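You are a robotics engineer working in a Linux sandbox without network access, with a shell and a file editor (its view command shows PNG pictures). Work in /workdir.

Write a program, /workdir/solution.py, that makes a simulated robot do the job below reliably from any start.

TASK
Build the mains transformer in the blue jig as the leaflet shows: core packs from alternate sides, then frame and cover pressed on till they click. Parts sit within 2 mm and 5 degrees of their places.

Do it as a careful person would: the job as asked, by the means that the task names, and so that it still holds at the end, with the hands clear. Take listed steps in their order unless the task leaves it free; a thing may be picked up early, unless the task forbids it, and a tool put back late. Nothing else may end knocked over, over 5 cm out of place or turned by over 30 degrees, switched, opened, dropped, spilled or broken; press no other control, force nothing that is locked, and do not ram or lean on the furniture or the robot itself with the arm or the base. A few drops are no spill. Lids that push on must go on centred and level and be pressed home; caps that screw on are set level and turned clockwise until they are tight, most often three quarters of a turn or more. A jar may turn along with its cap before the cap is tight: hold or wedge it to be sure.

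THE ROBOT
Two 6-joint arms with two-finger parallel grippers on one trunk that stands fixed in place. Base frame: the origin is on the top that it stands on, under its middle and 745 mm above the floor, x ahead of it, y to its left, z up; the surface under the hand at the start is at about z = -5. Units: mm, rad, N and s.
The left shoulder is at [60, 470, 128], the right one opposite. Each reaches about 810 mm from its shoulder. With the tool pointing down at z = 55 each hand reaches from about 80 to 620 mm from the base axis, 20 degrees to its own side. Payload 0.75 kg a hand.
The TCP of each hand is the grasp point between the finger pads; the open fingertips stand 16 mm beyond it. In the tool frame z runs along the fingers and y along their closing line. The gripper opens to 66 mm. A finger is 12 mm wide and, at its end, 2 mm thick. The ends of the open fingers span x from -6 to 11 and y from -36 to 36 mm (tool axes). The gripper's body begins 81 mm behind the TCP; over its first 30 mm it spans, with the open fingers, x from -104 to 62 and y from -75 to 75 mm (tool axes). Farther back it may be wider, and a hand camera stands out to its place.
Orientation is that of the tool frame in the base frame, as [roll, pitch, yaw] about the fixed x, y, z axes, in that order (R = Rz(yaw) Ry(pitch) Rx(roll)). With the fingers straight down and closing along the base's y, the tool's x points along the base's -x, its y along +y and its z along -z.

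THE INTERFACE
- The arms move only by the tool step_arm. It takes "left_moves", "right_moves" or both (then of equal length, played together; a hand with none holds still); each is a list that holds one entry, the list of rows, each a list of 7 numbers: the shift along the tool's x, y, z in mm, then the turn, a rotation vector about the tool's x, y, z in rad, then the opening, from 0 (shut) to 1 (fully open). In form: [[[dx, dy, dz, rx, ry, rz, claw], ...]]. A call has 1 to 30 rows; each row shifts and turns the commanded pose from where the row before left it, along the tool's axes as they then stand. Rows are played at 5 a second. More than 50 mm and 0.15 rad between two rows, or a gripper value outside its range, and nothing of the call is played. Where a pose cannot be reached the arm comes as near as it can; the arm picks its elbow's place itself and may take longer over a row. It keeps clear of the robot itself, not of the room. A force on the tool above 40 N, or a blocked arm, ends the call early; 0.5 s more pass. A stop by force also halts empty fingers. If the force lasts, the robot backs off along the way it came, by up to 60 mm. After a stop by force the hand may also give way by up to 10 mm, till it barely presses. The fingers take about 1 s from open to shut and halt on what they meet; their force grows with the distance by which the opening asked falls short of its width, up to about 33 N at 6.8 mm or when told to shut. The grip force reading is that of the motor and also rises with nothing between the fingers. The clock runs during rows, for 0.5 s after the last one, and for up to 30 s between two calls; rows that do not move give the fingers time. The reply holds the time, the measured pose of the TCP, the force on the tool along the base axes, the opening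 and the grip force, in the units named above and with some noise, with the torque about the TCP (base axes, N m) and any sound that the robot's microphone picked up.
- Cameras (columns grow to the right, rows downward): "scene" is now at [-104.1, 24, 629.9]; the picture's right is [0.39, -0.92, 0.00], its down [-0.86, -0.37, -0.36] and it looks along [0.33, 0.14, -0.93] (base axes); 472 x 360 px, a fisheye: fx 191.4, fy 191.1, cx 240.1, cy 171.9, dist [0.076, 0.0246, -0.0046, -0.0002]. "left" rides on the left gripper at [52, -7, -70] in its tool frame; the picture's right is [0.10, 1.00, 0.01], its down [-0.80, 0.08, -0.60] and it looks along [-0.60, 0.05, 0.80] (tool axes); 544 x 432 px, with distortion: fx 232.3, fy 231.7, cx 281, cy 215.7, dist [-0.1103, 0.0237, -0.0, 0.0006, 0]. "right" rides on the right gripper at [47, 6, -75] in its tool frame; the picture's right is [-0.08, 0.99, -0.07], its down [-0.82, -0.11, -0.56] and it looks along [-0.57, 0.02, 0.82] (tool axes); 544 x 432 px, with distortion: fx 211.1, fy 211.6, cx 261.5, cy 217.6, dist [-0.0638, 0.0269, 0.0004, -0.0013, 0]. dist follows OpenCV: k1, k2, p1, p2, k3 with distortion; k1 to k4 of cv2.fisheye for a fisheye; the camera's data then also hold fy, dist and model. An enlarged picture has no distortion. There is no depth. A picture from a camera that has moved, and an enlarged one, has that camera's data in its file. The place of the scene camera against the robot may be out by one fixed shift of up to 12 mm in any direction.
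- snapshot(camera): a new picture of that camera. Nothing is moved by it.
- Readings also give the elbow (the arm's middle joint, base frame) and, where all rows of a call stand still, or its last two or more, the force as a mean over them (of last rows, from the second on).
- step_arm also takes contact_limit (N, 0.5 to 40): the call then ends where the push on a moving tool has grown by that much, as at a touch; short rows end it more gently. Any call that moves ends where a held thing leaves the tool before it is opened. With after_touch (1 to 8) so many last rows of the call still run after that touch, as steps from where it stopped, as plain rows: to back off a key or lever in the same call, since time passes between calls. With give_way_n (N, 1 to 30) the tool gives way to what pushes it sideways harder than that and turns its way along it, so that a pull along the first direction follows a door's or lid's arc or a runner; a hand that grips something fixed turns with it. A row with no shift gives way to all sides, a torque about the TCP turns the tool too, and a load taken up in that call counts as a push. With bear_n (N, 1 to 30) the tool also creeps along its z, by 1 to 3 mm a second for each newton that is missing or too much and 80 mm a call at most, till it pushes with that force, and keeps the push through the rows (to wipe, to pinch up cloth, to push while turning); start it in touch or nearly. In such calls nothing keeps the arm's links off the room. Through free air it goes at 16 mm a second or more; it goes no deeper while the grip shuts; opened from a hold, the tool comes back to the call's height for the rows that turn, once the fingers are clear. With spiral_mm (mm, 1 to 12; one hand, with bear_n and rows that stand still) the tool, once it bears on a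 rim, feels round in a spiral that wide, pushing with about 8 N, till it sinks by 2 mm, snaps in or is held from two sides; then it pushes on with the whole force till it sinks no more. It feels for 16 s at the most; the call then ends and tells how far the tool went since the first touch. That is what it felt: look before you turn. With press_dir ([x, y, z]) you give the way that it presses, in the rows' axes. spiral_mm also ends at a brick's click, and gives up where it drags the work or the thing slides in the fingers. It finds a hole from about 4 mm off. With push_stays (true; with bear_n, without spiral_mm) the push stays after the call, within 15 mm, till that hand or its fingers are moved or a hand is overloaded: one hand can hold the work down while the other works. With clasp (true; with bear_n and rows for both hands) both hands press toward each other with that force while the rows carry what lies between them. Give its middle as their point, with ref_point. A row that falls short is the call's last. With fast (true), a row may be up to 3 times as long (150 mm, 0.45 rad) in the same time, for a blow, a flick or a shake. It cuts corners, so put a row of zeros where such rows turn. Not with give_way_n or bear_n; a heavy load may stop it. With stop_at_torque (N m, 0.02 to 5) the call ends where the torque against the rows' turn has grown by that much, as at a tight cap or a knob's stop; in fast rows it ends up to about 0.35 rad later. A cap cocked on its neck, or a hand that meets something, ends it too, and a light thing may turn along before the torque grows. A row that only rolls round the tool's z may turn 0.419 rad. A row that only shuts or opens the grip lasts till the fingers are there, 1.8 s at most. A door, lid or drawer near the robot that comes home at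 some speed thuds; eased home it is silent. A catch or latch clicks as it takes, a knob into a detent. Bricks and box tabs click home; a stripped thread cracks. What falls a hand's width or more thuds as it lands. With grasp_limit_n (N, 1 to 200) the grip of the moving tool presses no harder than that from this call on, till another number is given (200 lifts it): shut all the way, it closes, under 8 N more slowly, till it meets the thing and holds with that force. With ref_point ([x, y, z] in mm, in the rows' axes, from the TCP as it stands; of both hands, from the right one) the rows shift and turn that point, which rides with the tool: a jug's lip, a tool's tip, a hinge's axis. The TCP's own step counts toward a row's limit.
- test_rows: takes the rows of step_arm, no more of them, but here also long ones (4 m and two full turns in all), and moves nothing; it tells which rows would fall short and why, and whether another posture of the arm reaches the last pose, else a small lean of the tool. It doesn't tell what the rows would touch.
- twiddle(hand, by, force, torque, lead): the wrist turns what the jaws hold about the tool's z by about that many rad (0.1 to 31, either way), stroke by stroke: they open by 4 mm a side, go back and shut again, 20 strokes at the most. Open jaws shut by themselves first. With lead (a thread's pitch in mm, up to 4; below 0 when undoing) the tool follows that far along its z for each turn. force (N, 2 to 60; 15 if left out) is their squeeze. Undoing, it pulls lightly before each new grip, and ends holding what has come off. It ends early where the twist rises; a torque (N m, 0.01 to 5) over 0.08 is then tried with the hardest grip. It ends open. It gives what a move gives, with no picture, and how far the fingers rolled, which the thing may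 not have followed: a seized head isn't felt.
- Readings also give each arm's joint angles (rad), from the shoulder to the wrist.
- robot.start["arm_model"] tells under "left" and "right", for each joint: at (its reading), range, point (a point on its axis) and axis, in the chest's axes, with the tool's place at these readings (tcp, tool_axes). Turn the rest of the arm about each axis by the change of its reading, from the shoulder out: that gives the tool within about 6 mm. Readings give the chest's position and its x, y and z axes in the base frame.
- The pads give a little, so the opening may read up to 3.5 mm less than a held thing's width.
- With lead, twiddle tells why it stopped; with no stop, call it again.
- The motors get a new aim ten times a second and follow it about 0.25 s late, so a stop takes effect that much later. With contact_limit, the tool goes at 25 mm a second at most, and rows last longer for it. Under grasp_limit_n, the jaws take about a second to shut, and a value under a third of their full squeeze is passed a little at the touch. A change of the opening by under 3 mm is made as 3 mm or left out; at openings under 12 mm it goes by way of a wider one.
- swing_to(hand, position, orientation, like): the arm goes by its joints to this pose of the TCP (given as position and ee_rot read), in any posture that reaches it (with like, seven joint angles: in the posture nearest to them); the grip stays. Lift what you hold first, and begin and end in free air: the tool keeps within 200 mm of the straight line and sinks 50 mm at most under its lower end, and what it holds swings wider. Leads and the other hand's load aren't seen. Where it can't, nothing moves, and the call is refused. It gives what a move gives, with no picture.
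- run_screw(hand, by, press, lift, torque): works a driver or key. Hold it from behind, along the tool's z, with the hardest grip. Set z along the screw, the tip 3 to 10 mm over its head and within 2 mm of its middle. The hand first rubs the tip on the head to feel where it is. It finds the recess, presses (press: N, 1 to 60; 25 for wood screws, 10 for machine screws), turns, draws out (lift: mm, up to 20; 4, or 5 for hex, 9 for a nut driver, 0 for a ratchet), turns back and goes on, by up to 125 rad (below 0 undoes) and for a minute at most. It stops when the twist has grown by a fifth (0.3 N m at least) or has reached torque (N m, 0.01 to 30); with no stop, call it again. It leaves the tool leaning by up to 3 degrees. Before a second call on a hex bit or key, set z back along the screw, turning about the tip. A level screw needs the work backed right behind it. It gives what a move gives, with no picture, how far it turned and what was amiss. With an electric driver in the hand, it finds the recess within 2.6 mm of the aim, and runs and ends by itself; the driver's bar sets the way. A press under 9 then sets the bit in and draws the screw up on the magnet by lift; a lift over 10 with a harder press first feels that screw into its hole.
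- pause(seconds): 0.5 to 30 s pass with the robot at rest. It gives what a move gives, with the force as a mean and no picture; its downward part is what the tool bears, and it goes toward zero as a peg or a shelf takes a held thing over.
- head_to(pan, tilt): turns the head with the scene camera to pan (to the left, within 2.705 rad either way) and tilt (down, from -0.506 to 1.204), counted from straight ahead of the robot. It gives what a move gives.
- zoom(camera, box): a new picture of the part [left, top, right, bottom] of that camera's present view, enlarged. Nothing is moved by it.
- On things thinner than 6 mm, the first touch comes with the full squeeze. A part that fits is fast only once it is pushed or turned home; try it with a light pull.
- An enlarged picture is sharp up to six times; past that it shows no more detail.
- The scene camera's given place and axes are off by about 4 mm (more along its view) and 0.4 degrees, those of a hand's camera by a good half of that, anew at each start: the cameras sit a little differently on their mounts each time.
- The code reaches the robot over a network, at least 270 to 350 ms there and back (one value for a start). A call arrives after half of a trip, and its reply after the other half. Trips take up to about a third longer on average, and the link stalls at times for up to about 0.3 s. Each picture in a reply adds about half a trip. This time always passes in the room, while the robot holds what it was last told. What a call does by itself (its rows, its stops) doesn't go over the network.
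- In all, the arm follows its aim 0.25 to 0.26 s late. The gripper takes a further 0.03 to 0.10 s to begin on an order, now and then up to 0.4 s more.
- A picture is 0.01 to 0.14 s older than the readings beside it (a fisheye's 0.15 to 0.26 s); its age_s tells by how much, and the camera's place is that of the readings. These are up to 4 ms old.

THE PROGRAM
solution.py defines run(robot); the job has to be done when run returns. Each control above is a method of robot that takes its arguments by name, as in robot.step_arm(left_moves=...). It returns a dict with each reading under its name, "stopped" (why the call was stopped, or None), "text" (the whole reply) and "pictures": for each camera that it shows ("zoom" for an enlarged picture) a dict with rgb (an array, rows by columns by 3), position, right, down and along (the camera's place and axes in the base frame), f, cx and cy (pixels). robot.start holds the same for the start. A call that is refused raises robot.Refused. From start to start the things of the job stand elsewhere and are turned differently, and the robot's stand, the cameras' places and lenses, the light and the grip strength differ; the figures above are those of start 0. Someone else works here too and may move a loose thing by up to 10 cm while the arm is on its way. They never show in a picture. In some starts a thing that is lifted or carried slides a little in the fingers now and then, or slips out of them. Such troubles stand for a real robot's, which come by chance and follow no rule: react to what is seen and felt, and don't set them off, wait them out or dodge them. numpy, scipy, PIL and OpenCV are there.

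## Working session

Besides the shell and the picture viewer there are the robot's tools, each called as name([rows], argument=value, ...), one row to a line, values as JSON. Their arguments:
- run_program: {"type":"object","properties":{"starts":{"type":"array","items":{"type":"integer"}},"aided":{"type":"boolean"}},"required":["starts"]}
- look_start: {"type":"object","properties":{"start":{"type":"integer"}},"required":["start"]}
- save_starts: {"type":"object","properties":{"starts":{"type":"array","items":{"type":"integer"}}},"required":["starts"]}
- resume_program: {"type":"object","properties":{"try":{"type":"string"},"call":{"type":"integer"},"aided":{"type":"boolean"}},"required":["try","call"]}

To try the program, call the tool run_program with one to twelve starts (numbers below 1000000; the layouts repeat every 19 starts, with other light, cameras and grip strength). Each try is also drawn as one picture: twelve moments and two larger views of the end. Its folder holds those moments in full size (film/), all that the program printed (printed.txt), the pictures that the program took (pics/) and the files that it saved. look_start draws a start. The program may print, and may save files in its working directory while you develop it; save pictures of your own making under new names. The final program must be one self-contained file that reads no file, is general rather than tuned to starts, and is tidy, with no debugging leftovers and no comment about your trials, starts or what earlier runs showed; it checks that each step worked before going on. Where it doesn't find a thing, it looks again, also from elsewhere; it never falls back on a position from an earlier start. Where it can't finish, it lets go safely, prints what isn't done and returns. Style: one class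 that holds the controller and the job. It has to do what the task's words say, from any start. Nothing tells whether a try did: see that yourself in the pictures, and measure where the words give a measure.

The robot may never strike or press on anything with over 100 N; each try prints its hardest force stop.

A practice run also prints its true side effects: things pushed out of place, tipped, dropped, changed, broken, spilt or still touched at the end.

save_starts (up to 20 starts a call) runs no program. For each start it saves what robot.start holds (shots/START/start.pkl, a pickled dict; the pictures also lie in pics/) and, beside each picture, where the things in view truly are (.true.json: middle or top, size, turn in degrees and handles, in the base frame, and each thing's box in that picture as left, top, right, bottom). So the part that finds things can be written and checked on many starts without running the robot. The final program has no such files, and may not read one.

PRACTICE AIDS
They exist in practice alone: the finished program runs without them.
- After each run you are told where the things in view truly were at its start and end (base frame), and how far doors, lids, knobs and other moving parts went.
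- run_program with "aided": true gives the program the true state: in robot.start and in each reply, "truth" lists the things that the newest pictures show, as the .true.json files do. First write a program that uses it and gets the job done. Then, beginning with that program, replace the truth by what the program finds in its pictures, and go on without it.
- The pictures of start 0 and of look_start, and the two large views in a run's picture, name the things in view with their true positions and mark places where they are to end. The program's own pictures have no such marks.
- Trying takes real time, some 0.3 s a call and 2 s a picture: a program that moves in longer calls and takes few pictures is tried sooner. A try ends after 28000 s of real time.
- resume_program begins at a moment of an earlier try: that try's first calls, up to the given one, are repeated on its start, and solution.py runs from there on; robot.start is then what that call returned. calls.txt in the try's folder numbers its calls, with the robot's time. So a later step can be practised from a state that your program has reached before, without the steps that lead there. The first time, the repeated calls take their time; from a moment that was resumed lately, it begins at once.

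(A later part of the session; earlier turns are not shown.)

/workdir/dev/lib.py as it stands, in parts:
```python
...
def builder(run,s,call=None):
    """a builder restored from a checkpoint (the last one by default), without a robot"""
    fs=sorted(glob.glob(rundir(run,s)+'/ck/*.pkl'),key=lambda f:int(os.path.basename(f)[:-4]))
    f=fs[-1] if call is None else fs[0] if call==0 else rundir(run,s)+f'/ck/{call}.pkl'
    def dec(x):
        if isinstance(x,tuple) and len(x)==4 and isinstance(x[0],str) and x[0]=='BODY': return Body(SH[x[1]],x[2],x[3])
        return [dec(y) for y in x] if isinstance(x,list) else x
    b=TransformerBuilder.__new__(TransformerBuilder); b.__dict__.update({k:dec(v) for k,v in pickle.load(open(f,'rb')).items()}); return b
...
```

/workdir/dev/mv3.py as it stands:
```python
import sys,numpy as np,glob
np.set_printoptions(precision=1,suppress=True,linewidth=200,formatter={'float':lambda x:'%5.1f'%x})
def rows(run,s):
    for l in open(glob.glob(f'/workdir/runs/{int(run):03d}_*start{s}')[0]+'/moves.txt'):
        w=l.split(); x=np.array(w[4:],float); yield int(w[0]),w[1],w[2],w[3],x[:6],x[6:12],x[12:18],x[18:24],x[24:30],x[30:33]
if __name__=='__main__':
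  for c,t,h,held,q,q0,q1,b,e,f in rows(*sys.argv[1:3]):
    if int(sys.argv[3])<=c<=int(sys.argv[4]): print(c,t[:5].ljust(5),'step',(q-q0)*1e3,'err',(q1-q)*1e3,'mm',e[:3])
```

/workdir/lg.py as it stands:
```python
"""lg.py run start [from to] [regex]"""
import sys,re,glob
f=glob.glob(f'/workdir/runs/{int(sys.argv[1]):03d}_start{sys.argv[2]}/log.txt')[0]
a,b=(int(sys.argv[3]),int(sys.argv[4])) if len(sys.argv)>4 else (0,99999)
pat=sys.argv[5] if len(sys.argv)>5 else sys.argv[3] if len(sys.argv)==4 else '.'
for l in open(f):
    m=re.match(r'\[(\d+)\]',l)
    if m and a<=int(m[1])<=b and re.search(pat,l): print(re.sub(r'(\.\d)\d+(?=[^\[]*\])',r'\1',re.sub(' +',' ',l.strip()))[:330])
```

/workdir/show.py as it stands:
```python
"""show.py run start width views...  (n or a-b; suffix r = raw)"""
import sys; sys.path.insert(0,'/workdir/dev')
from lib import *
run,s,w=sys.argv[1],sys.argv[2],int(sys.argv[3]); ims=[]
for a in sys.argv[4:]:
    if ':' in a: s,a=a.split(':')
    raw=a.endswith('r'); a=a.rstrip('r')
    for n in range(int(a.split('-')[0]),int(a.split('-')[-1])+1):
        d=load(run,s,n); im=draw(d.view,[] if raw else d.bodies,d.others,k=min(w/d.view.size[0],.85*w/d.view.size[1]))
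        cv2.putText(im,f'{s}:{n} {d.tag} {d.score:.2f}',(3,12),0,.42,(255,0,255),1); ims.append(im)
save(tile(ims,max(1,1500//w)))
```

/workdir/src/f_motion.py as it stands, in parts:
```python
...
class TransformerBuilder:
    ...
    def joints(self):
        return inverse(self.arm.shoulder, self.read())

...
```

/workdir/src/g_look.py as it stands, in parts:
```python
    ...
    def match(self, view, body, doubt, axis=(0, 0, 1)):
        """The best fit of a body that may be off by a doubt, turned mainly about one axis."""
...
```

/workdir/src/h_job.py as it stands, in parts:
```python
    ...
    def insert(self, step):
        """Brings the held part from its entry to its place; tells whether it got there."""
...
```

View /workdir/pics/m.png

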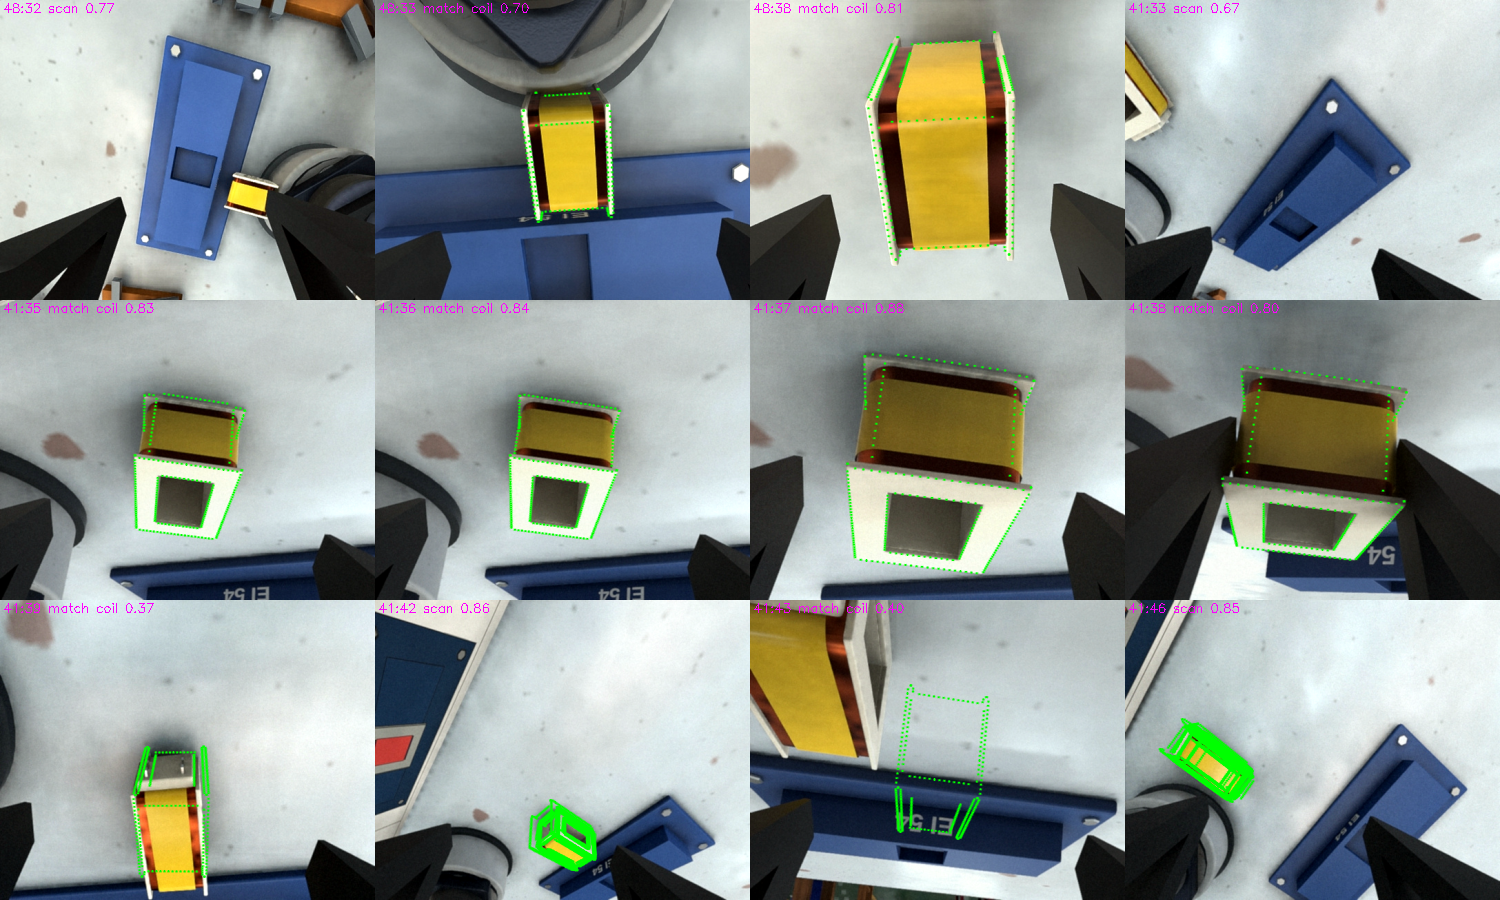

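```bash
cd /workdir && n=$(python lg.py 37 42 'DROP frame' | sed 's/\[\([0-9]*\)\].*/\1/'); python lg.py 37 42 $n $((n+420)) 'V[0-9]+ (scan 0.[5-9]|match fr)|found|plan|MISHAP|closed|DROP|TXT' | cut -c1-200 | head -20; echo; n=$(python lg.py 37 44 'CHECKPOINT I pack' | tail -16 | head -1 | sed 's/\[\([0-9]*\)\].*/\1/'); python lg.py 37 44 $n 9999 'V[0-9]+ (scan 0.[5-9]|match I)|found|plan|MISHAP|closed|DROP|TXT' | cut -c1-130 | head -36; echo;  n=$(python lg.py 37 45 'DROP E' | sed 's/\[\([0-9]*\)\].*/\1/'); python lg.py 37 45 $n 9999 'found|plan|MISHAP|closed|DROP|TXT|CHECKPOINT [EI]' | cut -c1-100 | head -50
```

```text
[924] V233 match frame 0.844 [ 0.3 0. 0.0 0.2 -0.1 -0.2]
[924] DROP frame 51 55
[927] MISHAP dropped on purpose
[935] V234 scan 0.792
[942] V236 scan 0.673
[945] V237 scan 0.780
[945] found frame 0.680 [ 66.2 -15.6 47.4] 142.266 [-0.4 0.9 0.1]
[957] V240 scan 0.780
[957] found frame 0.730 [ 92.4 -14.7 50.6 ] 81.827 [-0.9 0.0 0.1]
[957] MISHAP no hand can take the frame
[957] plan 5.151 left [ 89.9 -30.7 48.3] [-0.7 0. -0.6] 29 [ 211.2 -186.7 -1.5]
[963] V241 match frame 0.478 [18.9 11.0 10.5 -2.9 -5.9 1.1]
[975] V244 scan 0.730
[975] found frame 0.690 [ 81.3 -124.2 57.3] 173.037 [-0.9 0.0 -0.2]
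[975] plan 15.395 right [ 96.7 -126.8 62.0] [-0.5 0. -0.8] 36 [ 285. -245. -1.9]
[979] V245 match frame 0.464 [ -8.2 1.3 -15.4 8.6 -3.3 5.9]
[990] V248 scan 0.790
[990] found frame 0.753 [144.0 -46.4 37.3] -135.419 [0.4 0.3 0.8]
[990] plan 2.983 right [142.1 -55.2 23.7] [ 0. 0.9 -0.2 ] 52 [ -12.5 -119.7 -1.5]
[994] V249 match frame 0.313 [ -7.2 -17.9 17.1 4.2 -3.3 5.5]

[625] plan 4.289 left [255.8 6.8 32.4] [ 0. 1. -0.] 28 [ 84.4 162.1 -1.2]
[630] V185 match I pack 0.516 [ 2.8 -3.6 -2.8 -9.7 -11.1 -2.2]
[634] V186 scan 0.615
[636] V187 scan 0.637
[639] V188 scan 0.739
[642] V189 scan 0.818
[642] found I pack 0.818 [188.6 49.2 1.2] 51.361 [0.1 0.1 0.9]
[642] plan 4.686 left [188.5 49.9 -3.0] [ 0. 1. -0.1] 29 [ 84.4 162.1 -1.2]
[646] V190 match I pack 0.764 [ 4.8 -0.8 -1.5 -4.6 -2.2 4.9]
[646] V191 match I pack 0.777 [ 0.2 0.0 0.2 -0.7 0.7 0.1]
[646] V192 match I pack 0.801 [-0.5 1.0 -0.4 -2.8 -4.0 -0.2]
[650] V193 match I pack 0.747 [-0.6 -0.2 1.0 -2.2 -3.8 -0.4]
[661] closed 23.300 9.694 0.000 [-0.4 1.9 -3.3]
[661] MISHAP the fingers did not close on the I pack
[662] plan 4.149 left [192.7 48.9 -3.8] [ 1. -0. -0.1] 29 [ 84.4 162.1 -1.2]
[666] V194 match I pack 0.740 [-2.7 1.5 3.9 -1.2 -6.5 3.1]
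[666] V195 match I pack 0.743 [-0.0 0.0 0.2 -0.8 -1.4 0.6]
[666] V196 match I pack 0.915 [ 0.0 0.2 -0.1 -1.8 1.9 -0.1]
[666] plan 8.473 left [187.2 46.6 3.3] [ 0.0 -0. 1. ] 16 [ 87.5 165.1 3.5]
[670] V197 match I pack 0.842 [-0.1 -0.2 -0.3 -1.1 3.2 -0.8]
[670] V198 match I pack 0.841 [-0.1 -0.1 -0.2 -0.5 0.9 -0.1]
[670] V199 match I pack 0.658 [-0.5 -0.3 0.3 1.2 -2.4 0.2]
[674] V200 match I pack 0.912 [ 0.2 0.0 0.5 2.3 0.9 -0.8 ]
[681] closed 57.000 58.154 26.900 [-0.6 0.6 0.5 ]
[684] V201 match I pack 0.968 [-0.6 -1.0 -0.8 -1.1 1.0 0.1]
[694] plan 8.364 left [ 80.9 160.6 3.7] [ 0.0 0. -1. ] 16 [-69.3 245. 3.3 ]
[698] V202 match I pack 0.938 [ 1.3 0.3 -0.3 -0.0 -0.0 -0.1]
[698] V203 match I pack 0.926 [ 0.0 -0.0 0.0 -0.0 -0. -0.0]
[698] V204 match I pack 0.663 [ 0.1 -0.1 1.3 0.0 0.3 -0.0]
[702] V205 match I pack 0.936 [ 0. -0.1 0.2 0.0 -0.1 -0.0]
[704] closed 57.000 58.152 27.000 [-0.0 -0.2 1.5 ]
[707] V206 match I pack 0.932 [ 0.4 -0.1 0.1 0.1 1.2 -0.0]
[719] plan 6.800 left [ 88.2 156.8 3.7] [-0.6 0. -0.7] 36 [-65. 245. -1.5]
[723] V207 match I pack 0.862 [ 0.3 -0.7 -0.8 0.3 0.3 -0.1]
[723] V208 match I pack 0.850 [-0.0 0.1 0.2 0.1 0.1 0.0]
[723] V209 match I pack 0.590 [-0.7 0.6 1.0 0.0 0.0 0.1]

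[336] DROP E pack 23 43
[338] MISHAP dropped on purpose
[350] found E pack 0.789 [115.6 -26.9 42.5] 145.403 [-0.0 0.6 0.7]
[350] CHECKPOINT E pack robot time 845.400 real 1239.820
[350] plan 4.665 right [114.5 -28.9 39.6 ] [ 0. 0.9 -0.3 ] 55 [215. -35. -9.0]
[369] CHECKPOINT E pack robot time 947.800 real 1433.059
[369] plan 0.541 right [-141.6 -231.8 4.4] [-1. 0. -0.] 53 None
[385] closed 50.200 50.830 24.500 [-0.9 -0.8 0.0]
[435] CHECKPOINT I pack robot time 1110.500 real 1565.156
[435] plan 0.793 left [259.4 121.0 4.4] [-1. 0. -0.] 42 None
[452] closed 49.900 50.819 24.900 [0.6 0.2 0.6]
[455] DROP I pack 18 34
[456] TXT step_arm ['heard: thud']
[457] MISHAP dropped on purpose
[466] found I pack 0.782 [ 24.9 -137.6 29.7] -15.813 [-0.0 0.5 0.8]
[466] CHECKPOINT I pack robot time 1195.300 real 1677.925
[466] plan 0.792 right [288.0 84.5 3.6] [-0.9 0. -0.2 ] 32 None
[482] closed 49.900 50.824 24.900 [ 0.0 -0.4 -0.3]
[529] CHECKPOINT E pack robot time 1344.000 real 1800.381
[529] plan 0.292 right [-102.8 -153.7 4.4] [-1. 0. -0.] 23 None
[547] closed 50.400 50.813 25.200 [-0.0 1.7 0.2]
[588] CHECKPOINT I pack robot time 1455.100 real 1906.198
[588] plan 0.811 left [361.7 131.9 1.3] [-0.9 0. -0.2 ] 20 None
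[610] closed 49.900 50.816 25.100 [-0.5 0.5 -1.2]
[691] CHECKPOINT E pack robot time 1665.000 real 2083.720
[703] found E pack 0.861 [ -42.2 -200.4 24.0] 166.990 [0.0 0.6 0.7]
[703] plan 4.379 right [ -42.9 -202.7 21.2] [-1. 0. -0.1] 45 [ 145. -175. -9.0]
[716] found E pack 0.871 [-186.4 -107.3 18.7] 52.458 [ 0.0 -0.5 0.8]
[716] CHECKPOINT E pack robot time 1770.000 real 2385.208
[716] plan 4.890 right [-184.9 -108.5 15.4] [0. 0.9 0.3] 26 [ 145. -175. -9.0]
[769] found E pack 0.875 [-133.5 -185.5 18.8 ] -28.831 [ 0.1 -0.6 0.7]
[769] CHECKPOINT E pack robot time 1958.600 real 2745.404
[769] plan 4.424 right [-134.2 -187.7 15.8] [0. 0.9 0.3 ] 42 [ 145. -175. -9.0]
[785] found E pack 0.859 [-213.1 -82.9 3.5] 144.333 [-0.6 0. 0.7]
[785] CHECKPOINT E pack robot time 2029.200 real 2856.577
[785] plan 6.872 right [-211.0 -84.4 0.7] [ 0.7 -0. 0.6] 26 [ 145. -175. -9.0]
[789] CHECKPOINT E pack robot time 2062.800 real 2893.594
[789] plan 21.294 right [-237.7 -78.0 -9.5] [ 0.0 0. -1. ] 16 [-74.6 -92.7 7.8 ]
[849] found E pack 0.892 [-121.9 -182.4 15.1 ] 163.501 [0.0 0.6 0.7]
[849] CHECKPOINT E pack robot time 2249.200 real 3175.314
[849] plan 4.658 right [-122.6 -184.7 12.1] [-0. -0.9 0.3 ] 36 [ 145. -175. -9.0]
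[865] found E pack 0.863 [-238.0 -124.5 5.1] 141.933 [-0.5 -0.0 0.8]
[865] CHECKPOINT E pack robot time 2311.200 real 3264.579
[865] plan 6.037 right [-236.2 -125.8 2.1] [-0.6 0. -0.7] 22 [ 145. -175. -9.0]
[883] found E pack 0.701 [-100.1 -206.8 3.4 ] -107.462 [ 0. -0.7 0.7]
[883] CHECKPOINT E pack robot time 2400.000 real 3380.380
[883] plan 5.625 right [-102.7 -206.0 0.7] [-0. -0.9 -0.3 ] 26 [ 145. -175. -9.0]
[896] found E pack 0.859 [-238.6 -143.6 12.5] 108.165 [-0.4 -0.3 0.8]
[896] CHECKPOINT E pack robot time 2452.500 real 3452.999
[896] plan 5.200 right [-236.9 -144.8 9.4] [ 0.8 -0. 0.5] 36 [ 145. -175. -9.0]
```

```bash
cd /workdir && python lg.py 37 45 336 369 'V' | cut -c1-100;  python lg.py 37 45 457 466 'V' | cut -c1-100; python lg.py 37 45 691 716 'V' | cut -c1-100; python lg.py 37 44 'DROP I'; sed -i 's/\[\] if raw else d.bodies,/[] if raw else d.bodies[:1],/' show.py; python show.py 37 42 500 234 237 44:189 190 $(python - <<'EOF'
import re
L=[(int(m[1]),m[2]) for l in open('/workdir/runs/037_start45/log.txt') for m in [re.match(r'\[(\d+)\] V(\d+) scan',l)] if m]
a=[v for c,v in L if 336<c<=369]; b=[v for c,v in L if 457<c<=466]; c=[v for c,v in L if 691<c<=716]
print('45:'+a[0],a[-1],b[0],c[2],c[-1])
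EOF
)
```

```text
[336] V90 match E pack 0.937 [ 0.3 -0.3 0.0 -0.3 -0.0 -0.1]
[343] V91 scan 0.750
[347] V92 scan 0.410
[350] V93 scan 0.789
[354] V94 match E pack 0.366 [-17.5 -13.0 -13.6 -3.7 6.5 1.6]
[358] V95 scan 0.283
[363] V96 scan 0.409
[366] V97 scan 0.633
[369] V98 scan 0.485
[466] V121 scan 0.842
[691] V182 match I pack 0.992 [-0.3 -0.4 -0.0 0.0 -0. 0.1]
[696] V183 scan 0.283
[700] V184 scan 0.383
[703] V185 scan 0.865
[707] V186 match E pack 0.204 [-2.7 24.0 15.7 8.9 -5.5 0.5]
[711] V187 scan 0.375
[713] V188 scan 0.406
[716] V189 scan 0.871
[245] DROP I pack 16 54
```

View /workdir/pics/m.png

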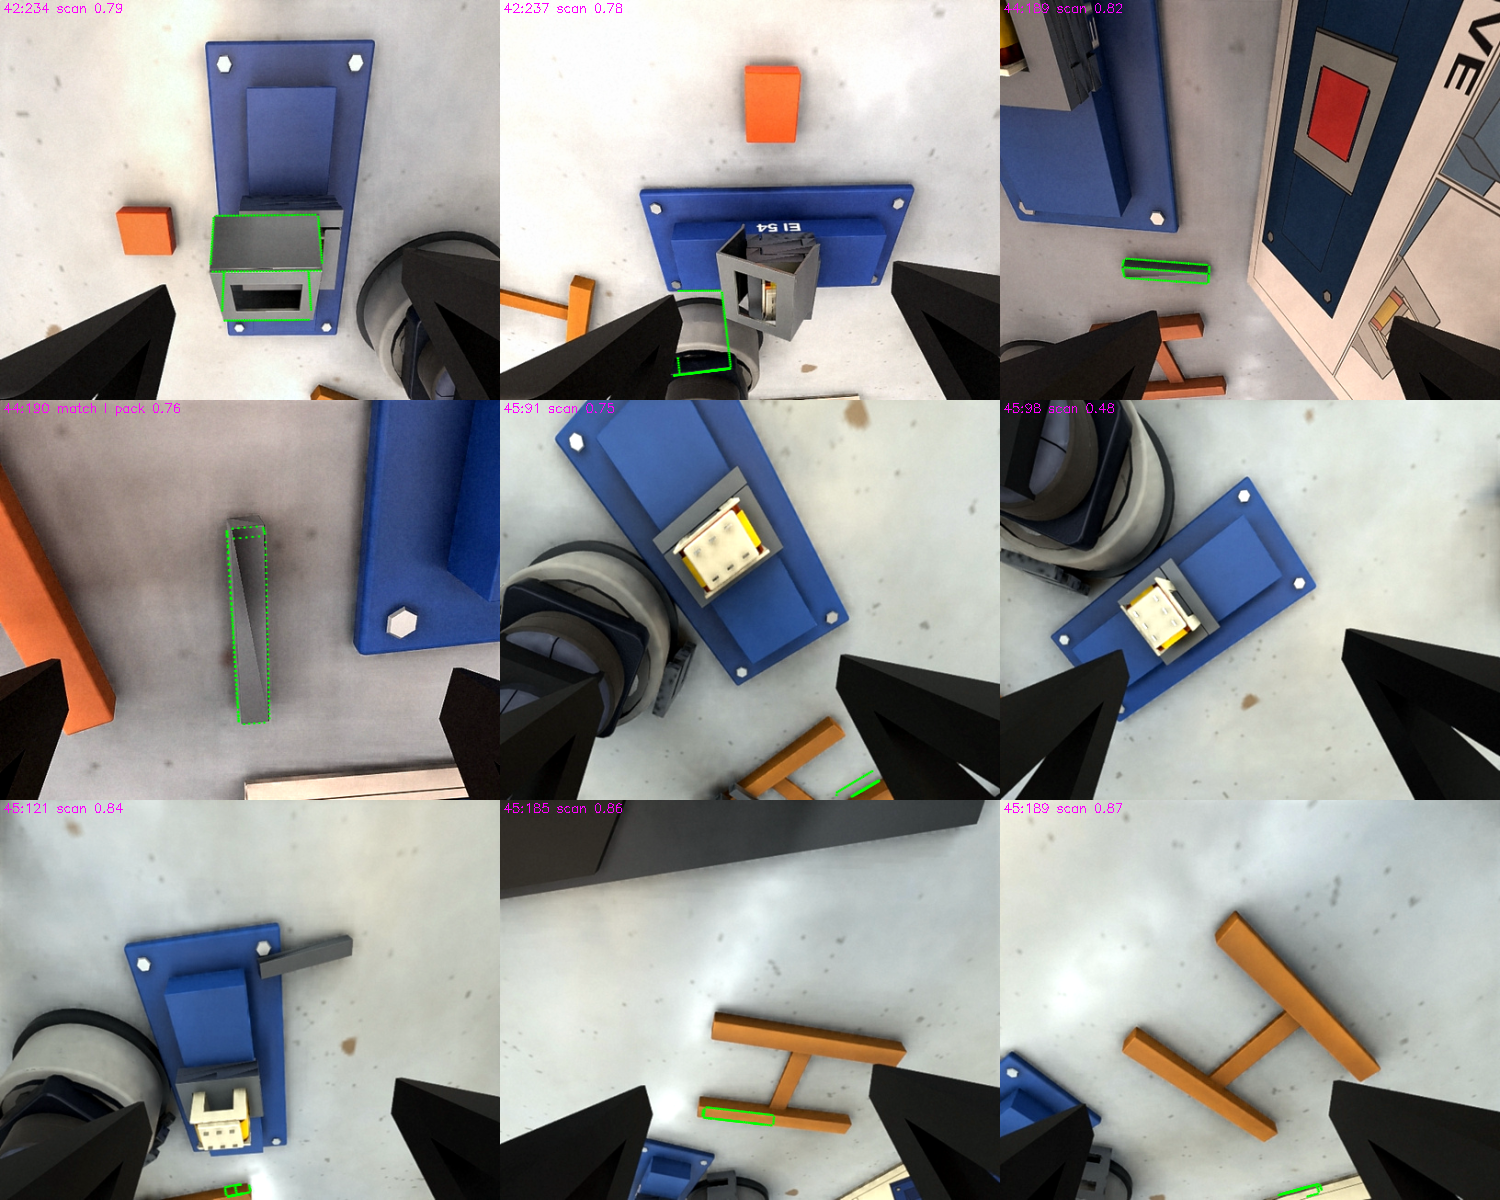

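```bash
cd /workdir && python lg.py 37 42 994 1030 'found|plan|MISHAP|TXT' | cut -c1-300 | head -8; n=$(python lg.py 37 47 'E pack would not' | sed 's/\[\([0-9]*\)\].*/\1/'); python lg.py 37 47 $((n-70)) $n 'thread|slide|RESULT|seen' | cut -c1-120; grep -h "thread" runs/037_start{40,42,43,44,45,46,49,50,51}/log.txt | awk '{printf "%s:%s ", substr($3,1,1), substr($4,1,4)}'; echo; grep -H "MISHAP there is no free" runs/037*/log.txt; cat dev/way1.py;  n=$(python lg.py 37 51 'MISHAP.*force' | sed 's/\[\([0-9]*\)\].*/\1/'); python lg.py 37 51 $((n-14)) $n | cut -c1-140
```

```text
[995] TXT step_arm ['right hand out of reach, approached as far as the arm can: row 10 (row 10: joint 5 at its end (1 is at the shoulder); short by 5.0 mm and 0.0 rad)']
[995] MISHAP a pose was out of reach
[996] TXT step_arm ['right hand out of reach, approached as far as the arm can: row 4 (row 4: joint 5 at its end (1 is at the shoulder); short by 6.0 mm and 0.0 rad)']
[996] MISHAP a pose was out of reach
[997] plan 2.983 right [142.1 -55.2 23.7] [ 0. 0.9 -0.2 ] 52 [ -12.5 -119.7 -1.5]
[1002] TXT step_arm ['right hand out of reach, approached as far as the arm can: row 10 (row 10: joint 5 at its end (1 is at the shoulder); short by 5.0 mm and 0.0 rad)']
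[1002] MISHAP a pose was out of reach
[1003] plan 2.983 right [142.1 -55.2 23.7] [ 0. 0.9 -0.2 ] 52 [ -12.5 -119.7 -1.5]
[580] RESULT 0 coil [-0.7 -0.3 0.3 -0.1 -0.3 0.0]
[581] RESULT 3 E pack [-0.1 0.3 -0.1 -0.0 0.3 -0.2]
[582] RESULT 4 I pack [-0.0 -0.1 -0.0 -0.3 -0.8 -0.1]
[617] RESULT 0 coil [-0.7 -0.6 0.2 -0.0 0.0 -0.1]
[634] RESULT 0 coil [-0.8 -0.5 0.0 -0.2 0.2 -0.0]
[634] thread True 4.712 [ 0.3 -0.3 3.4 0.2 0.3 0.0]
[634] slide 0.000 [-23.7 -0.6 3.9 0.2 0.3 -0.0] [-1.2, 9.0, -3.3]
[639] seen [-17.2 0.3 4.9 -0.2 -0.3 0.1]
T:3.26 T:3.75 T:3.55 T:3.71 T:3.31 T:3.00 T:4.18 T:3.84 T:3.54 T:3.20 T:3.17 T:3.27 T:3.37 T:4.58 T:3.36 T:2.54 T:2.50 T:3.46 T:3.72 T:3.29 T:3.65 T:2.26 T:4.33 T:0.23 T:3.78 T:2.65 T:3.30 T:2.71 T:3.05 T:5.18 T:3.45 T:3.66 T:3.26 T:3.92 T:2.99 T:3.99 
runs/037_start41/log.txt:[268] MISHAP there is no free way for the arm
runs/037_start42/log.txt:[366] MISHAP there is no free way for the arm
runs/037_start45/log.txt:[1093] MISHAP there is no free way for the arm
runs/037_start51/log.txt:[973] MISHAP there is no free way for the arm
runs/037_start51/log.txt:[1028] MISHAP there is no free way for the arm
import sys; sys.path.insert(0,'/workdir/dev')
from lib import *
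def why(b,q):
    out={}
    F,J,B,L=b.fixtures,b.jig,b.built,b.loose
    th=b.things()
    for x in F+th:
        b.fixtures=[x] if any(x is f for f in F) else []; b.things=lambda:[] if b.fixtures else [x]
        out[x.shape.name]=min(out.get(x.shape.name,999),round(float(b.room([q])[0]),1))
    b.fixtures=F; del b.things
    return sorted(out.items(),key=lambda t:t[1])[:3]
if __name__=='__main__':
  for a in sys.argv[2:]:
    s,c=a.split(':')
    b=builder(sys.argv[1],s,int(c)); goal=b.arm.refused[-1]; q=b.joints()
    print(s,c,b.arm.hand,b.held and b.held.shape.name,'start',q,b.tool()[:3,3],lean_of(b.tool()).round(2),why(b,q),'\n   goal',goal,b.true_links(goal)[6,:3,3],why(b,goal))
    for t in (b.tool(),b.true_links(goal)[6]):
        print('   up',[(h,float(b.room([b.joints_for(shift(z=h)@t)])[0].round(1)),within_range(b.joints_for(shift(z=h)@t))) for h in (0,10,20,40,70,130,200)])
[1564] settle 6 [ 0.5 0.6 2.7 0.2 -0.0 -0.0] None
[1572] TXT step_arm ['stopped in row 3 (right hand): the force on the tool passed its limit at 40 N (the readings are from after the stop); 
[1572] MISHAP stopped in row 3 (right hand): the force on the tool passed its limit at 40 N (the readings are from after the stop); the comm
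[1572] CHECKPOINT mishap robot time 4619.300 real 6759.288
```

```bash
cd /workdir && python dev/way1.py 37 41:268 42:366 45:1093 51:973 51:1028; python dev/mv3.py 37 47 617 636 | cut -c1-10,55-; python dev/mv3.py 37 51 1556 1572 | cut -c1-10,55-; python lg.py 37 51 1520 1564 'V|plan|found|MIS' | cut -c1-120 | tail -8; awk '$1>=1564 && $1<=1572 {print $1,$2,$35,$36,$37}' runs/037_start51/moves.txt; python - <<'EOF'
import sys; sys.path.insert(0,'/workdir/dev')
from lib import *
b=builder(37,42,995); print(b.joints(), b.arm.refused[-1])
EOF
```

```text
41 268 left None start [-0.99  0.56  1.03 -0.18  1.78 -0.46] [283.26  66.82 151.92] 0.29 [('leaflet', 89.5), ('jig', 112.2), ('arm stand', 117.8)] 
   goal [-2.83  0.05  1.83  0.27  1.32 -1.86] [-253.55  312.6   142.63] [('leaflet', 25.3), ('arm stand', 115.1), ('pole', 132.5)]
   up [(0, 89.5, True), (10, 89.6, True), (20, 89.5, True), (40, 89.0, True), (70, 87.3, True), (130, 84.1, False), (200, 82.0, False)]
   up [(0, 25.3, True), (10, 24.8, True), (20, 24.4, True), (40, 24.0, True), (70, 24.3, True), (130, 28.2, True), (200, 27.9, True)]
42 366 left None start [-1.48  0.78  0.88  0.    1.49 -1.27] [105.82 -81.73  70.67] 0.0 [('coil', 15.9), ('E pack', 21.7), ('I pack', 22.0)] 
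   goal [ 0.   -0.3   1.6   0.    1.84  0.  ] [324.18 468.84 312.87] [('leaflet', 161.7), ('short rest', 164.5), ('arm stand', 172.7)]
   up [(0, 15.9, True), (10, 15.9, True), (20, 15.9, True), (40, 28.0, True), (70, 58.0, True), (130, 78.8, False), (200, 82.9, False)]
   up [(0, 161.7, True), (10, 162.6, True), (20, 163.6, True), (40, 165.7, True), (70, 166.7, True), (130, 168.6, False), (200, 167.8, False)]
45 1093 right None start [ 1.5  -0.06  1.96  0.29  1.14 -1.22] [  28.79 -112.94  144.14] 0.3 [('pole', 45.4), ('arm stand', 48.7), ('leaflet', 48.7)] 
   goal [1.99 0.58 1.21 0.09 1.47 2.42] [-160.44  -30.05   84.68] [('pole', 13.2), ('arm stand', 13.2), ('leaflet', 13.2)]
   up [(0, 45.4, True), (10, 46.1, True), (20, 46.8, True), (40, 49.2, True), (70, 55.5, True), (130, 68.1, True), (200, 82.8, True)]
   up [(0, 13.2, True), (10, 11.2, True), (20, 10.0, True), (40, 4.0, True), (70, -5.2, True), (130, -23.4, True), (200, -43.8, False)]
51 973 left None start [-1.04  0.63  0.91 -0.03  1.91  0.01] [294.59  61.76 147.08] 0.29 [('leaflet', 24.2), ('arm stand', 102.7), ('cover', 127.0)] 
   goal [-2.54  0.21  1.61  0.14  1.59  0.59] [-223.54  237.29  141.03] [('leaflet', 35.4), ('arm stand', 115.7), ('pole', 134.6)]
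   up [(0, 24.2, True), (10, 24.1, True), (20, 24.0, True), (40, 23.5, True), (70, 23.1, False), (130, 27.2, False), (200, 22.4, False)]
   up [(0, 35.4, True), (10, 36.8, True), (20, 38.2, True), (40, 39.2, True), (70, 39.1, True), (130, 39.2, True), (200, 39.8, False)]
51 1028 right None start [-0.   -0.29  1.61  0.    1.84 -0.01] [ 316.06 -470.09  307.73] 0.04 [('arm stand', 169.2), ('long rest', 172.2), ('jig', 177.3)] 
   goal [ 2.1   0.53  1.08 -0.03  1.51  1.05] [-182.93  -28.84  141.03] [('leaflet', 30.4), ('pole', 37.1), ('arm stand', 46.1)]
   up [(0, 169.2, True), (10, 170.5, True), (20, 170.5, True), (40, 172.9, True), (70, 174.4, True), (130, 176.3, False), (200, 173.7, False)]
   up [(0, 30.4, True), (10, 34.1, True), (20, 31.0, True), (40, 24.9, True), (70, 15.7, True), (130, -2.6, False), (200, -31.1, False)]
618 trimF rr [ -0.3  -2.8  -1.2  -1.1   5.0  -0.6] mm [ -0.5   0.5   1.8]
619 trimF rr [  0.5  -2.7  -1.6  -4.4   9.3   0.3] mm [ -0.7   1.2   1.8]
620 trimF rr [ -0.3  -5.0  -2.4   0.2   2.8   0.3] mm [ -0.1  -0.3   3.7]
621 trimF rr [ -0.4  -3.6  -7.2  -1.1  10.9  -1.2] mm [ -0.5   0.2   4.1]
622 trimF rr [  0.4  -6.0  -8.1   0.1   4.9   1.3] mm [  0.4  -1.2   6.1]
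623 trimF rr [ -0.4  -5.1  -6.5   0.4   2.8  -1.0] mm [  0.0  -1.2   5.1]
624 trimF rr [  0.3  -8.7   6.3   0.9  -4.4   0.8] mm [  0.3   0.1   3.2]
625 trimF rr [ -0.1  -6.1  -3.5   1.7   5.9  -3.9] mm [  0.3   0.1   4.6]
626 glide rr [  0.5  -2.3  -8.7  -1.3   6.7  -1.2] mm [  0.1  -0.8   4.0]
627 trimF rr [ -0.1  -6.1   0.0   0.4   0.1  -1.9] mm [  0.1  -0.3   3.6]
628 trimF rr [  0.1  -5.4  -0.5  -2.5   3.3  -0.6] mm [ -0.5   0.2   3.2]
629 trimF rr [  0.0  -4.0  -3.4   0.5   8.1  -1.0] mm [ -0.0   0.6   3.1]
635 glide rr [ -0.1  -2.2 -10.3  -3.1   7.2  -1.0] mm [ -0.4  -1.3   4.5]
1558 glideerr [  3.4  20.1   1.9   0.8 -12.4   0.5] mm [ -1.3  -0.2  -6.7]
1559 trim err [  2.6  18.4   4.5   1.4 -16.2  -0.7] mm [ -1.2  -0.4  -6.7]
1560 trim err [  1.9  17.5  -0.2  -4.8  -7.1   0.0] mm [ -0.1  -0.6  -5.4]
1561 trim err [  1.9  15.7  -0.4  -2.3  -5.7   5.1] mm [ -0.4  -0.4  -4.8]
1562 trim err [  2.0  13.2   2.6   2.1  -4.8   2.2] mm [ -1.5  -1.2  -4.7]
1563 trim err [  0.6  12.2  -1.1  -0.4  -1.6   0.0] mm [ -0.4  -0.6  -3.6]
1564 trim err [  0.5   8.2   0.7   0.2  -2.9   0.3] mm [ -0.4  -0.6  -2.7]
1565 glideerr [ -0.4 -22.5  -5.8   3.8  26.0  -3.2] mm [ -0.4   0.2   8.3]
1566 glideerr [ -1.6 -22.9  -5.3   6.4  25.1  -4.1] mm [ -0.4   0.2   8.3]
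1567 trim err [  1.4 -26.7  -0.2   1.0  17.9   2.1] mm [ -0.6   0.1   8.4]
1568 trim err [  0.9 -26.1  -1.0   1.2  18.8   0.8] mm [ -0.5   0.2   8.4]
1569 trim err [ -1.3 -25.0  -2.1   4.0  13.9  -4.6] mm [  0.3   1.2   8.2]
1570 trim err [  0.2 -25.0  -1.3   0.5  12.4  -0.5] mm [  0.3   1.2   8.1]
1571 trim err [ -1.9 -22.6  -6.1   4.8  18.2  -5.8] mm [  0.6   1.7   8.3]
[1531] V408 match cover 0.960 [ 0.0 -0.5 0.2 0.0 0.1 0.0]
[1535] V409 match cover 0.810 [-0.7 -0.0 3.9 0.0 0.1 -0.1]
[1544] MISHAP the fingers did not close on the cover
[1545] plan 7.687 right [ 167.4 -171.3 -16.8] [-1. 0. -0.] 84 None
[1549] V410 match cover 0.914 [ 1.5 -7.1 -6.8 0.0 -0.0 0.2]
[1549] plan 11.244 right [ 168.9 -178.3 -23.6] [-1. 0. -0.] 29 None
[1553] V411 match cover 0.858 [-0.9 0.8 1.1 0.4 0.1 0.1]
[1557] V412 match cover 0.685 [ 2.8 -0.9 0.4 -0.0 0.1 -0.1]
1564 trim 0.3000 1.2000 -3.2000
1565 glide -4.8000 -8.5000 30.0000
1566 glide -4.0000 -8.4000 30.3000
1567 trim -5.5000 -12.0000 20.5000
1568 trim -5.6000 -12.8000 22.8000
1569 trim -3.6000 -7.7000 24.7000
1570 trim -3.2000 -9.2000 27.6000
1571 trim -5.3000 -11.2000 32.0000
[ 1.28  0.86  0.55  0.23  2.19 -0.89] [ 1.28  0.88  0.39  0.24  2.29 -0.87]
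```

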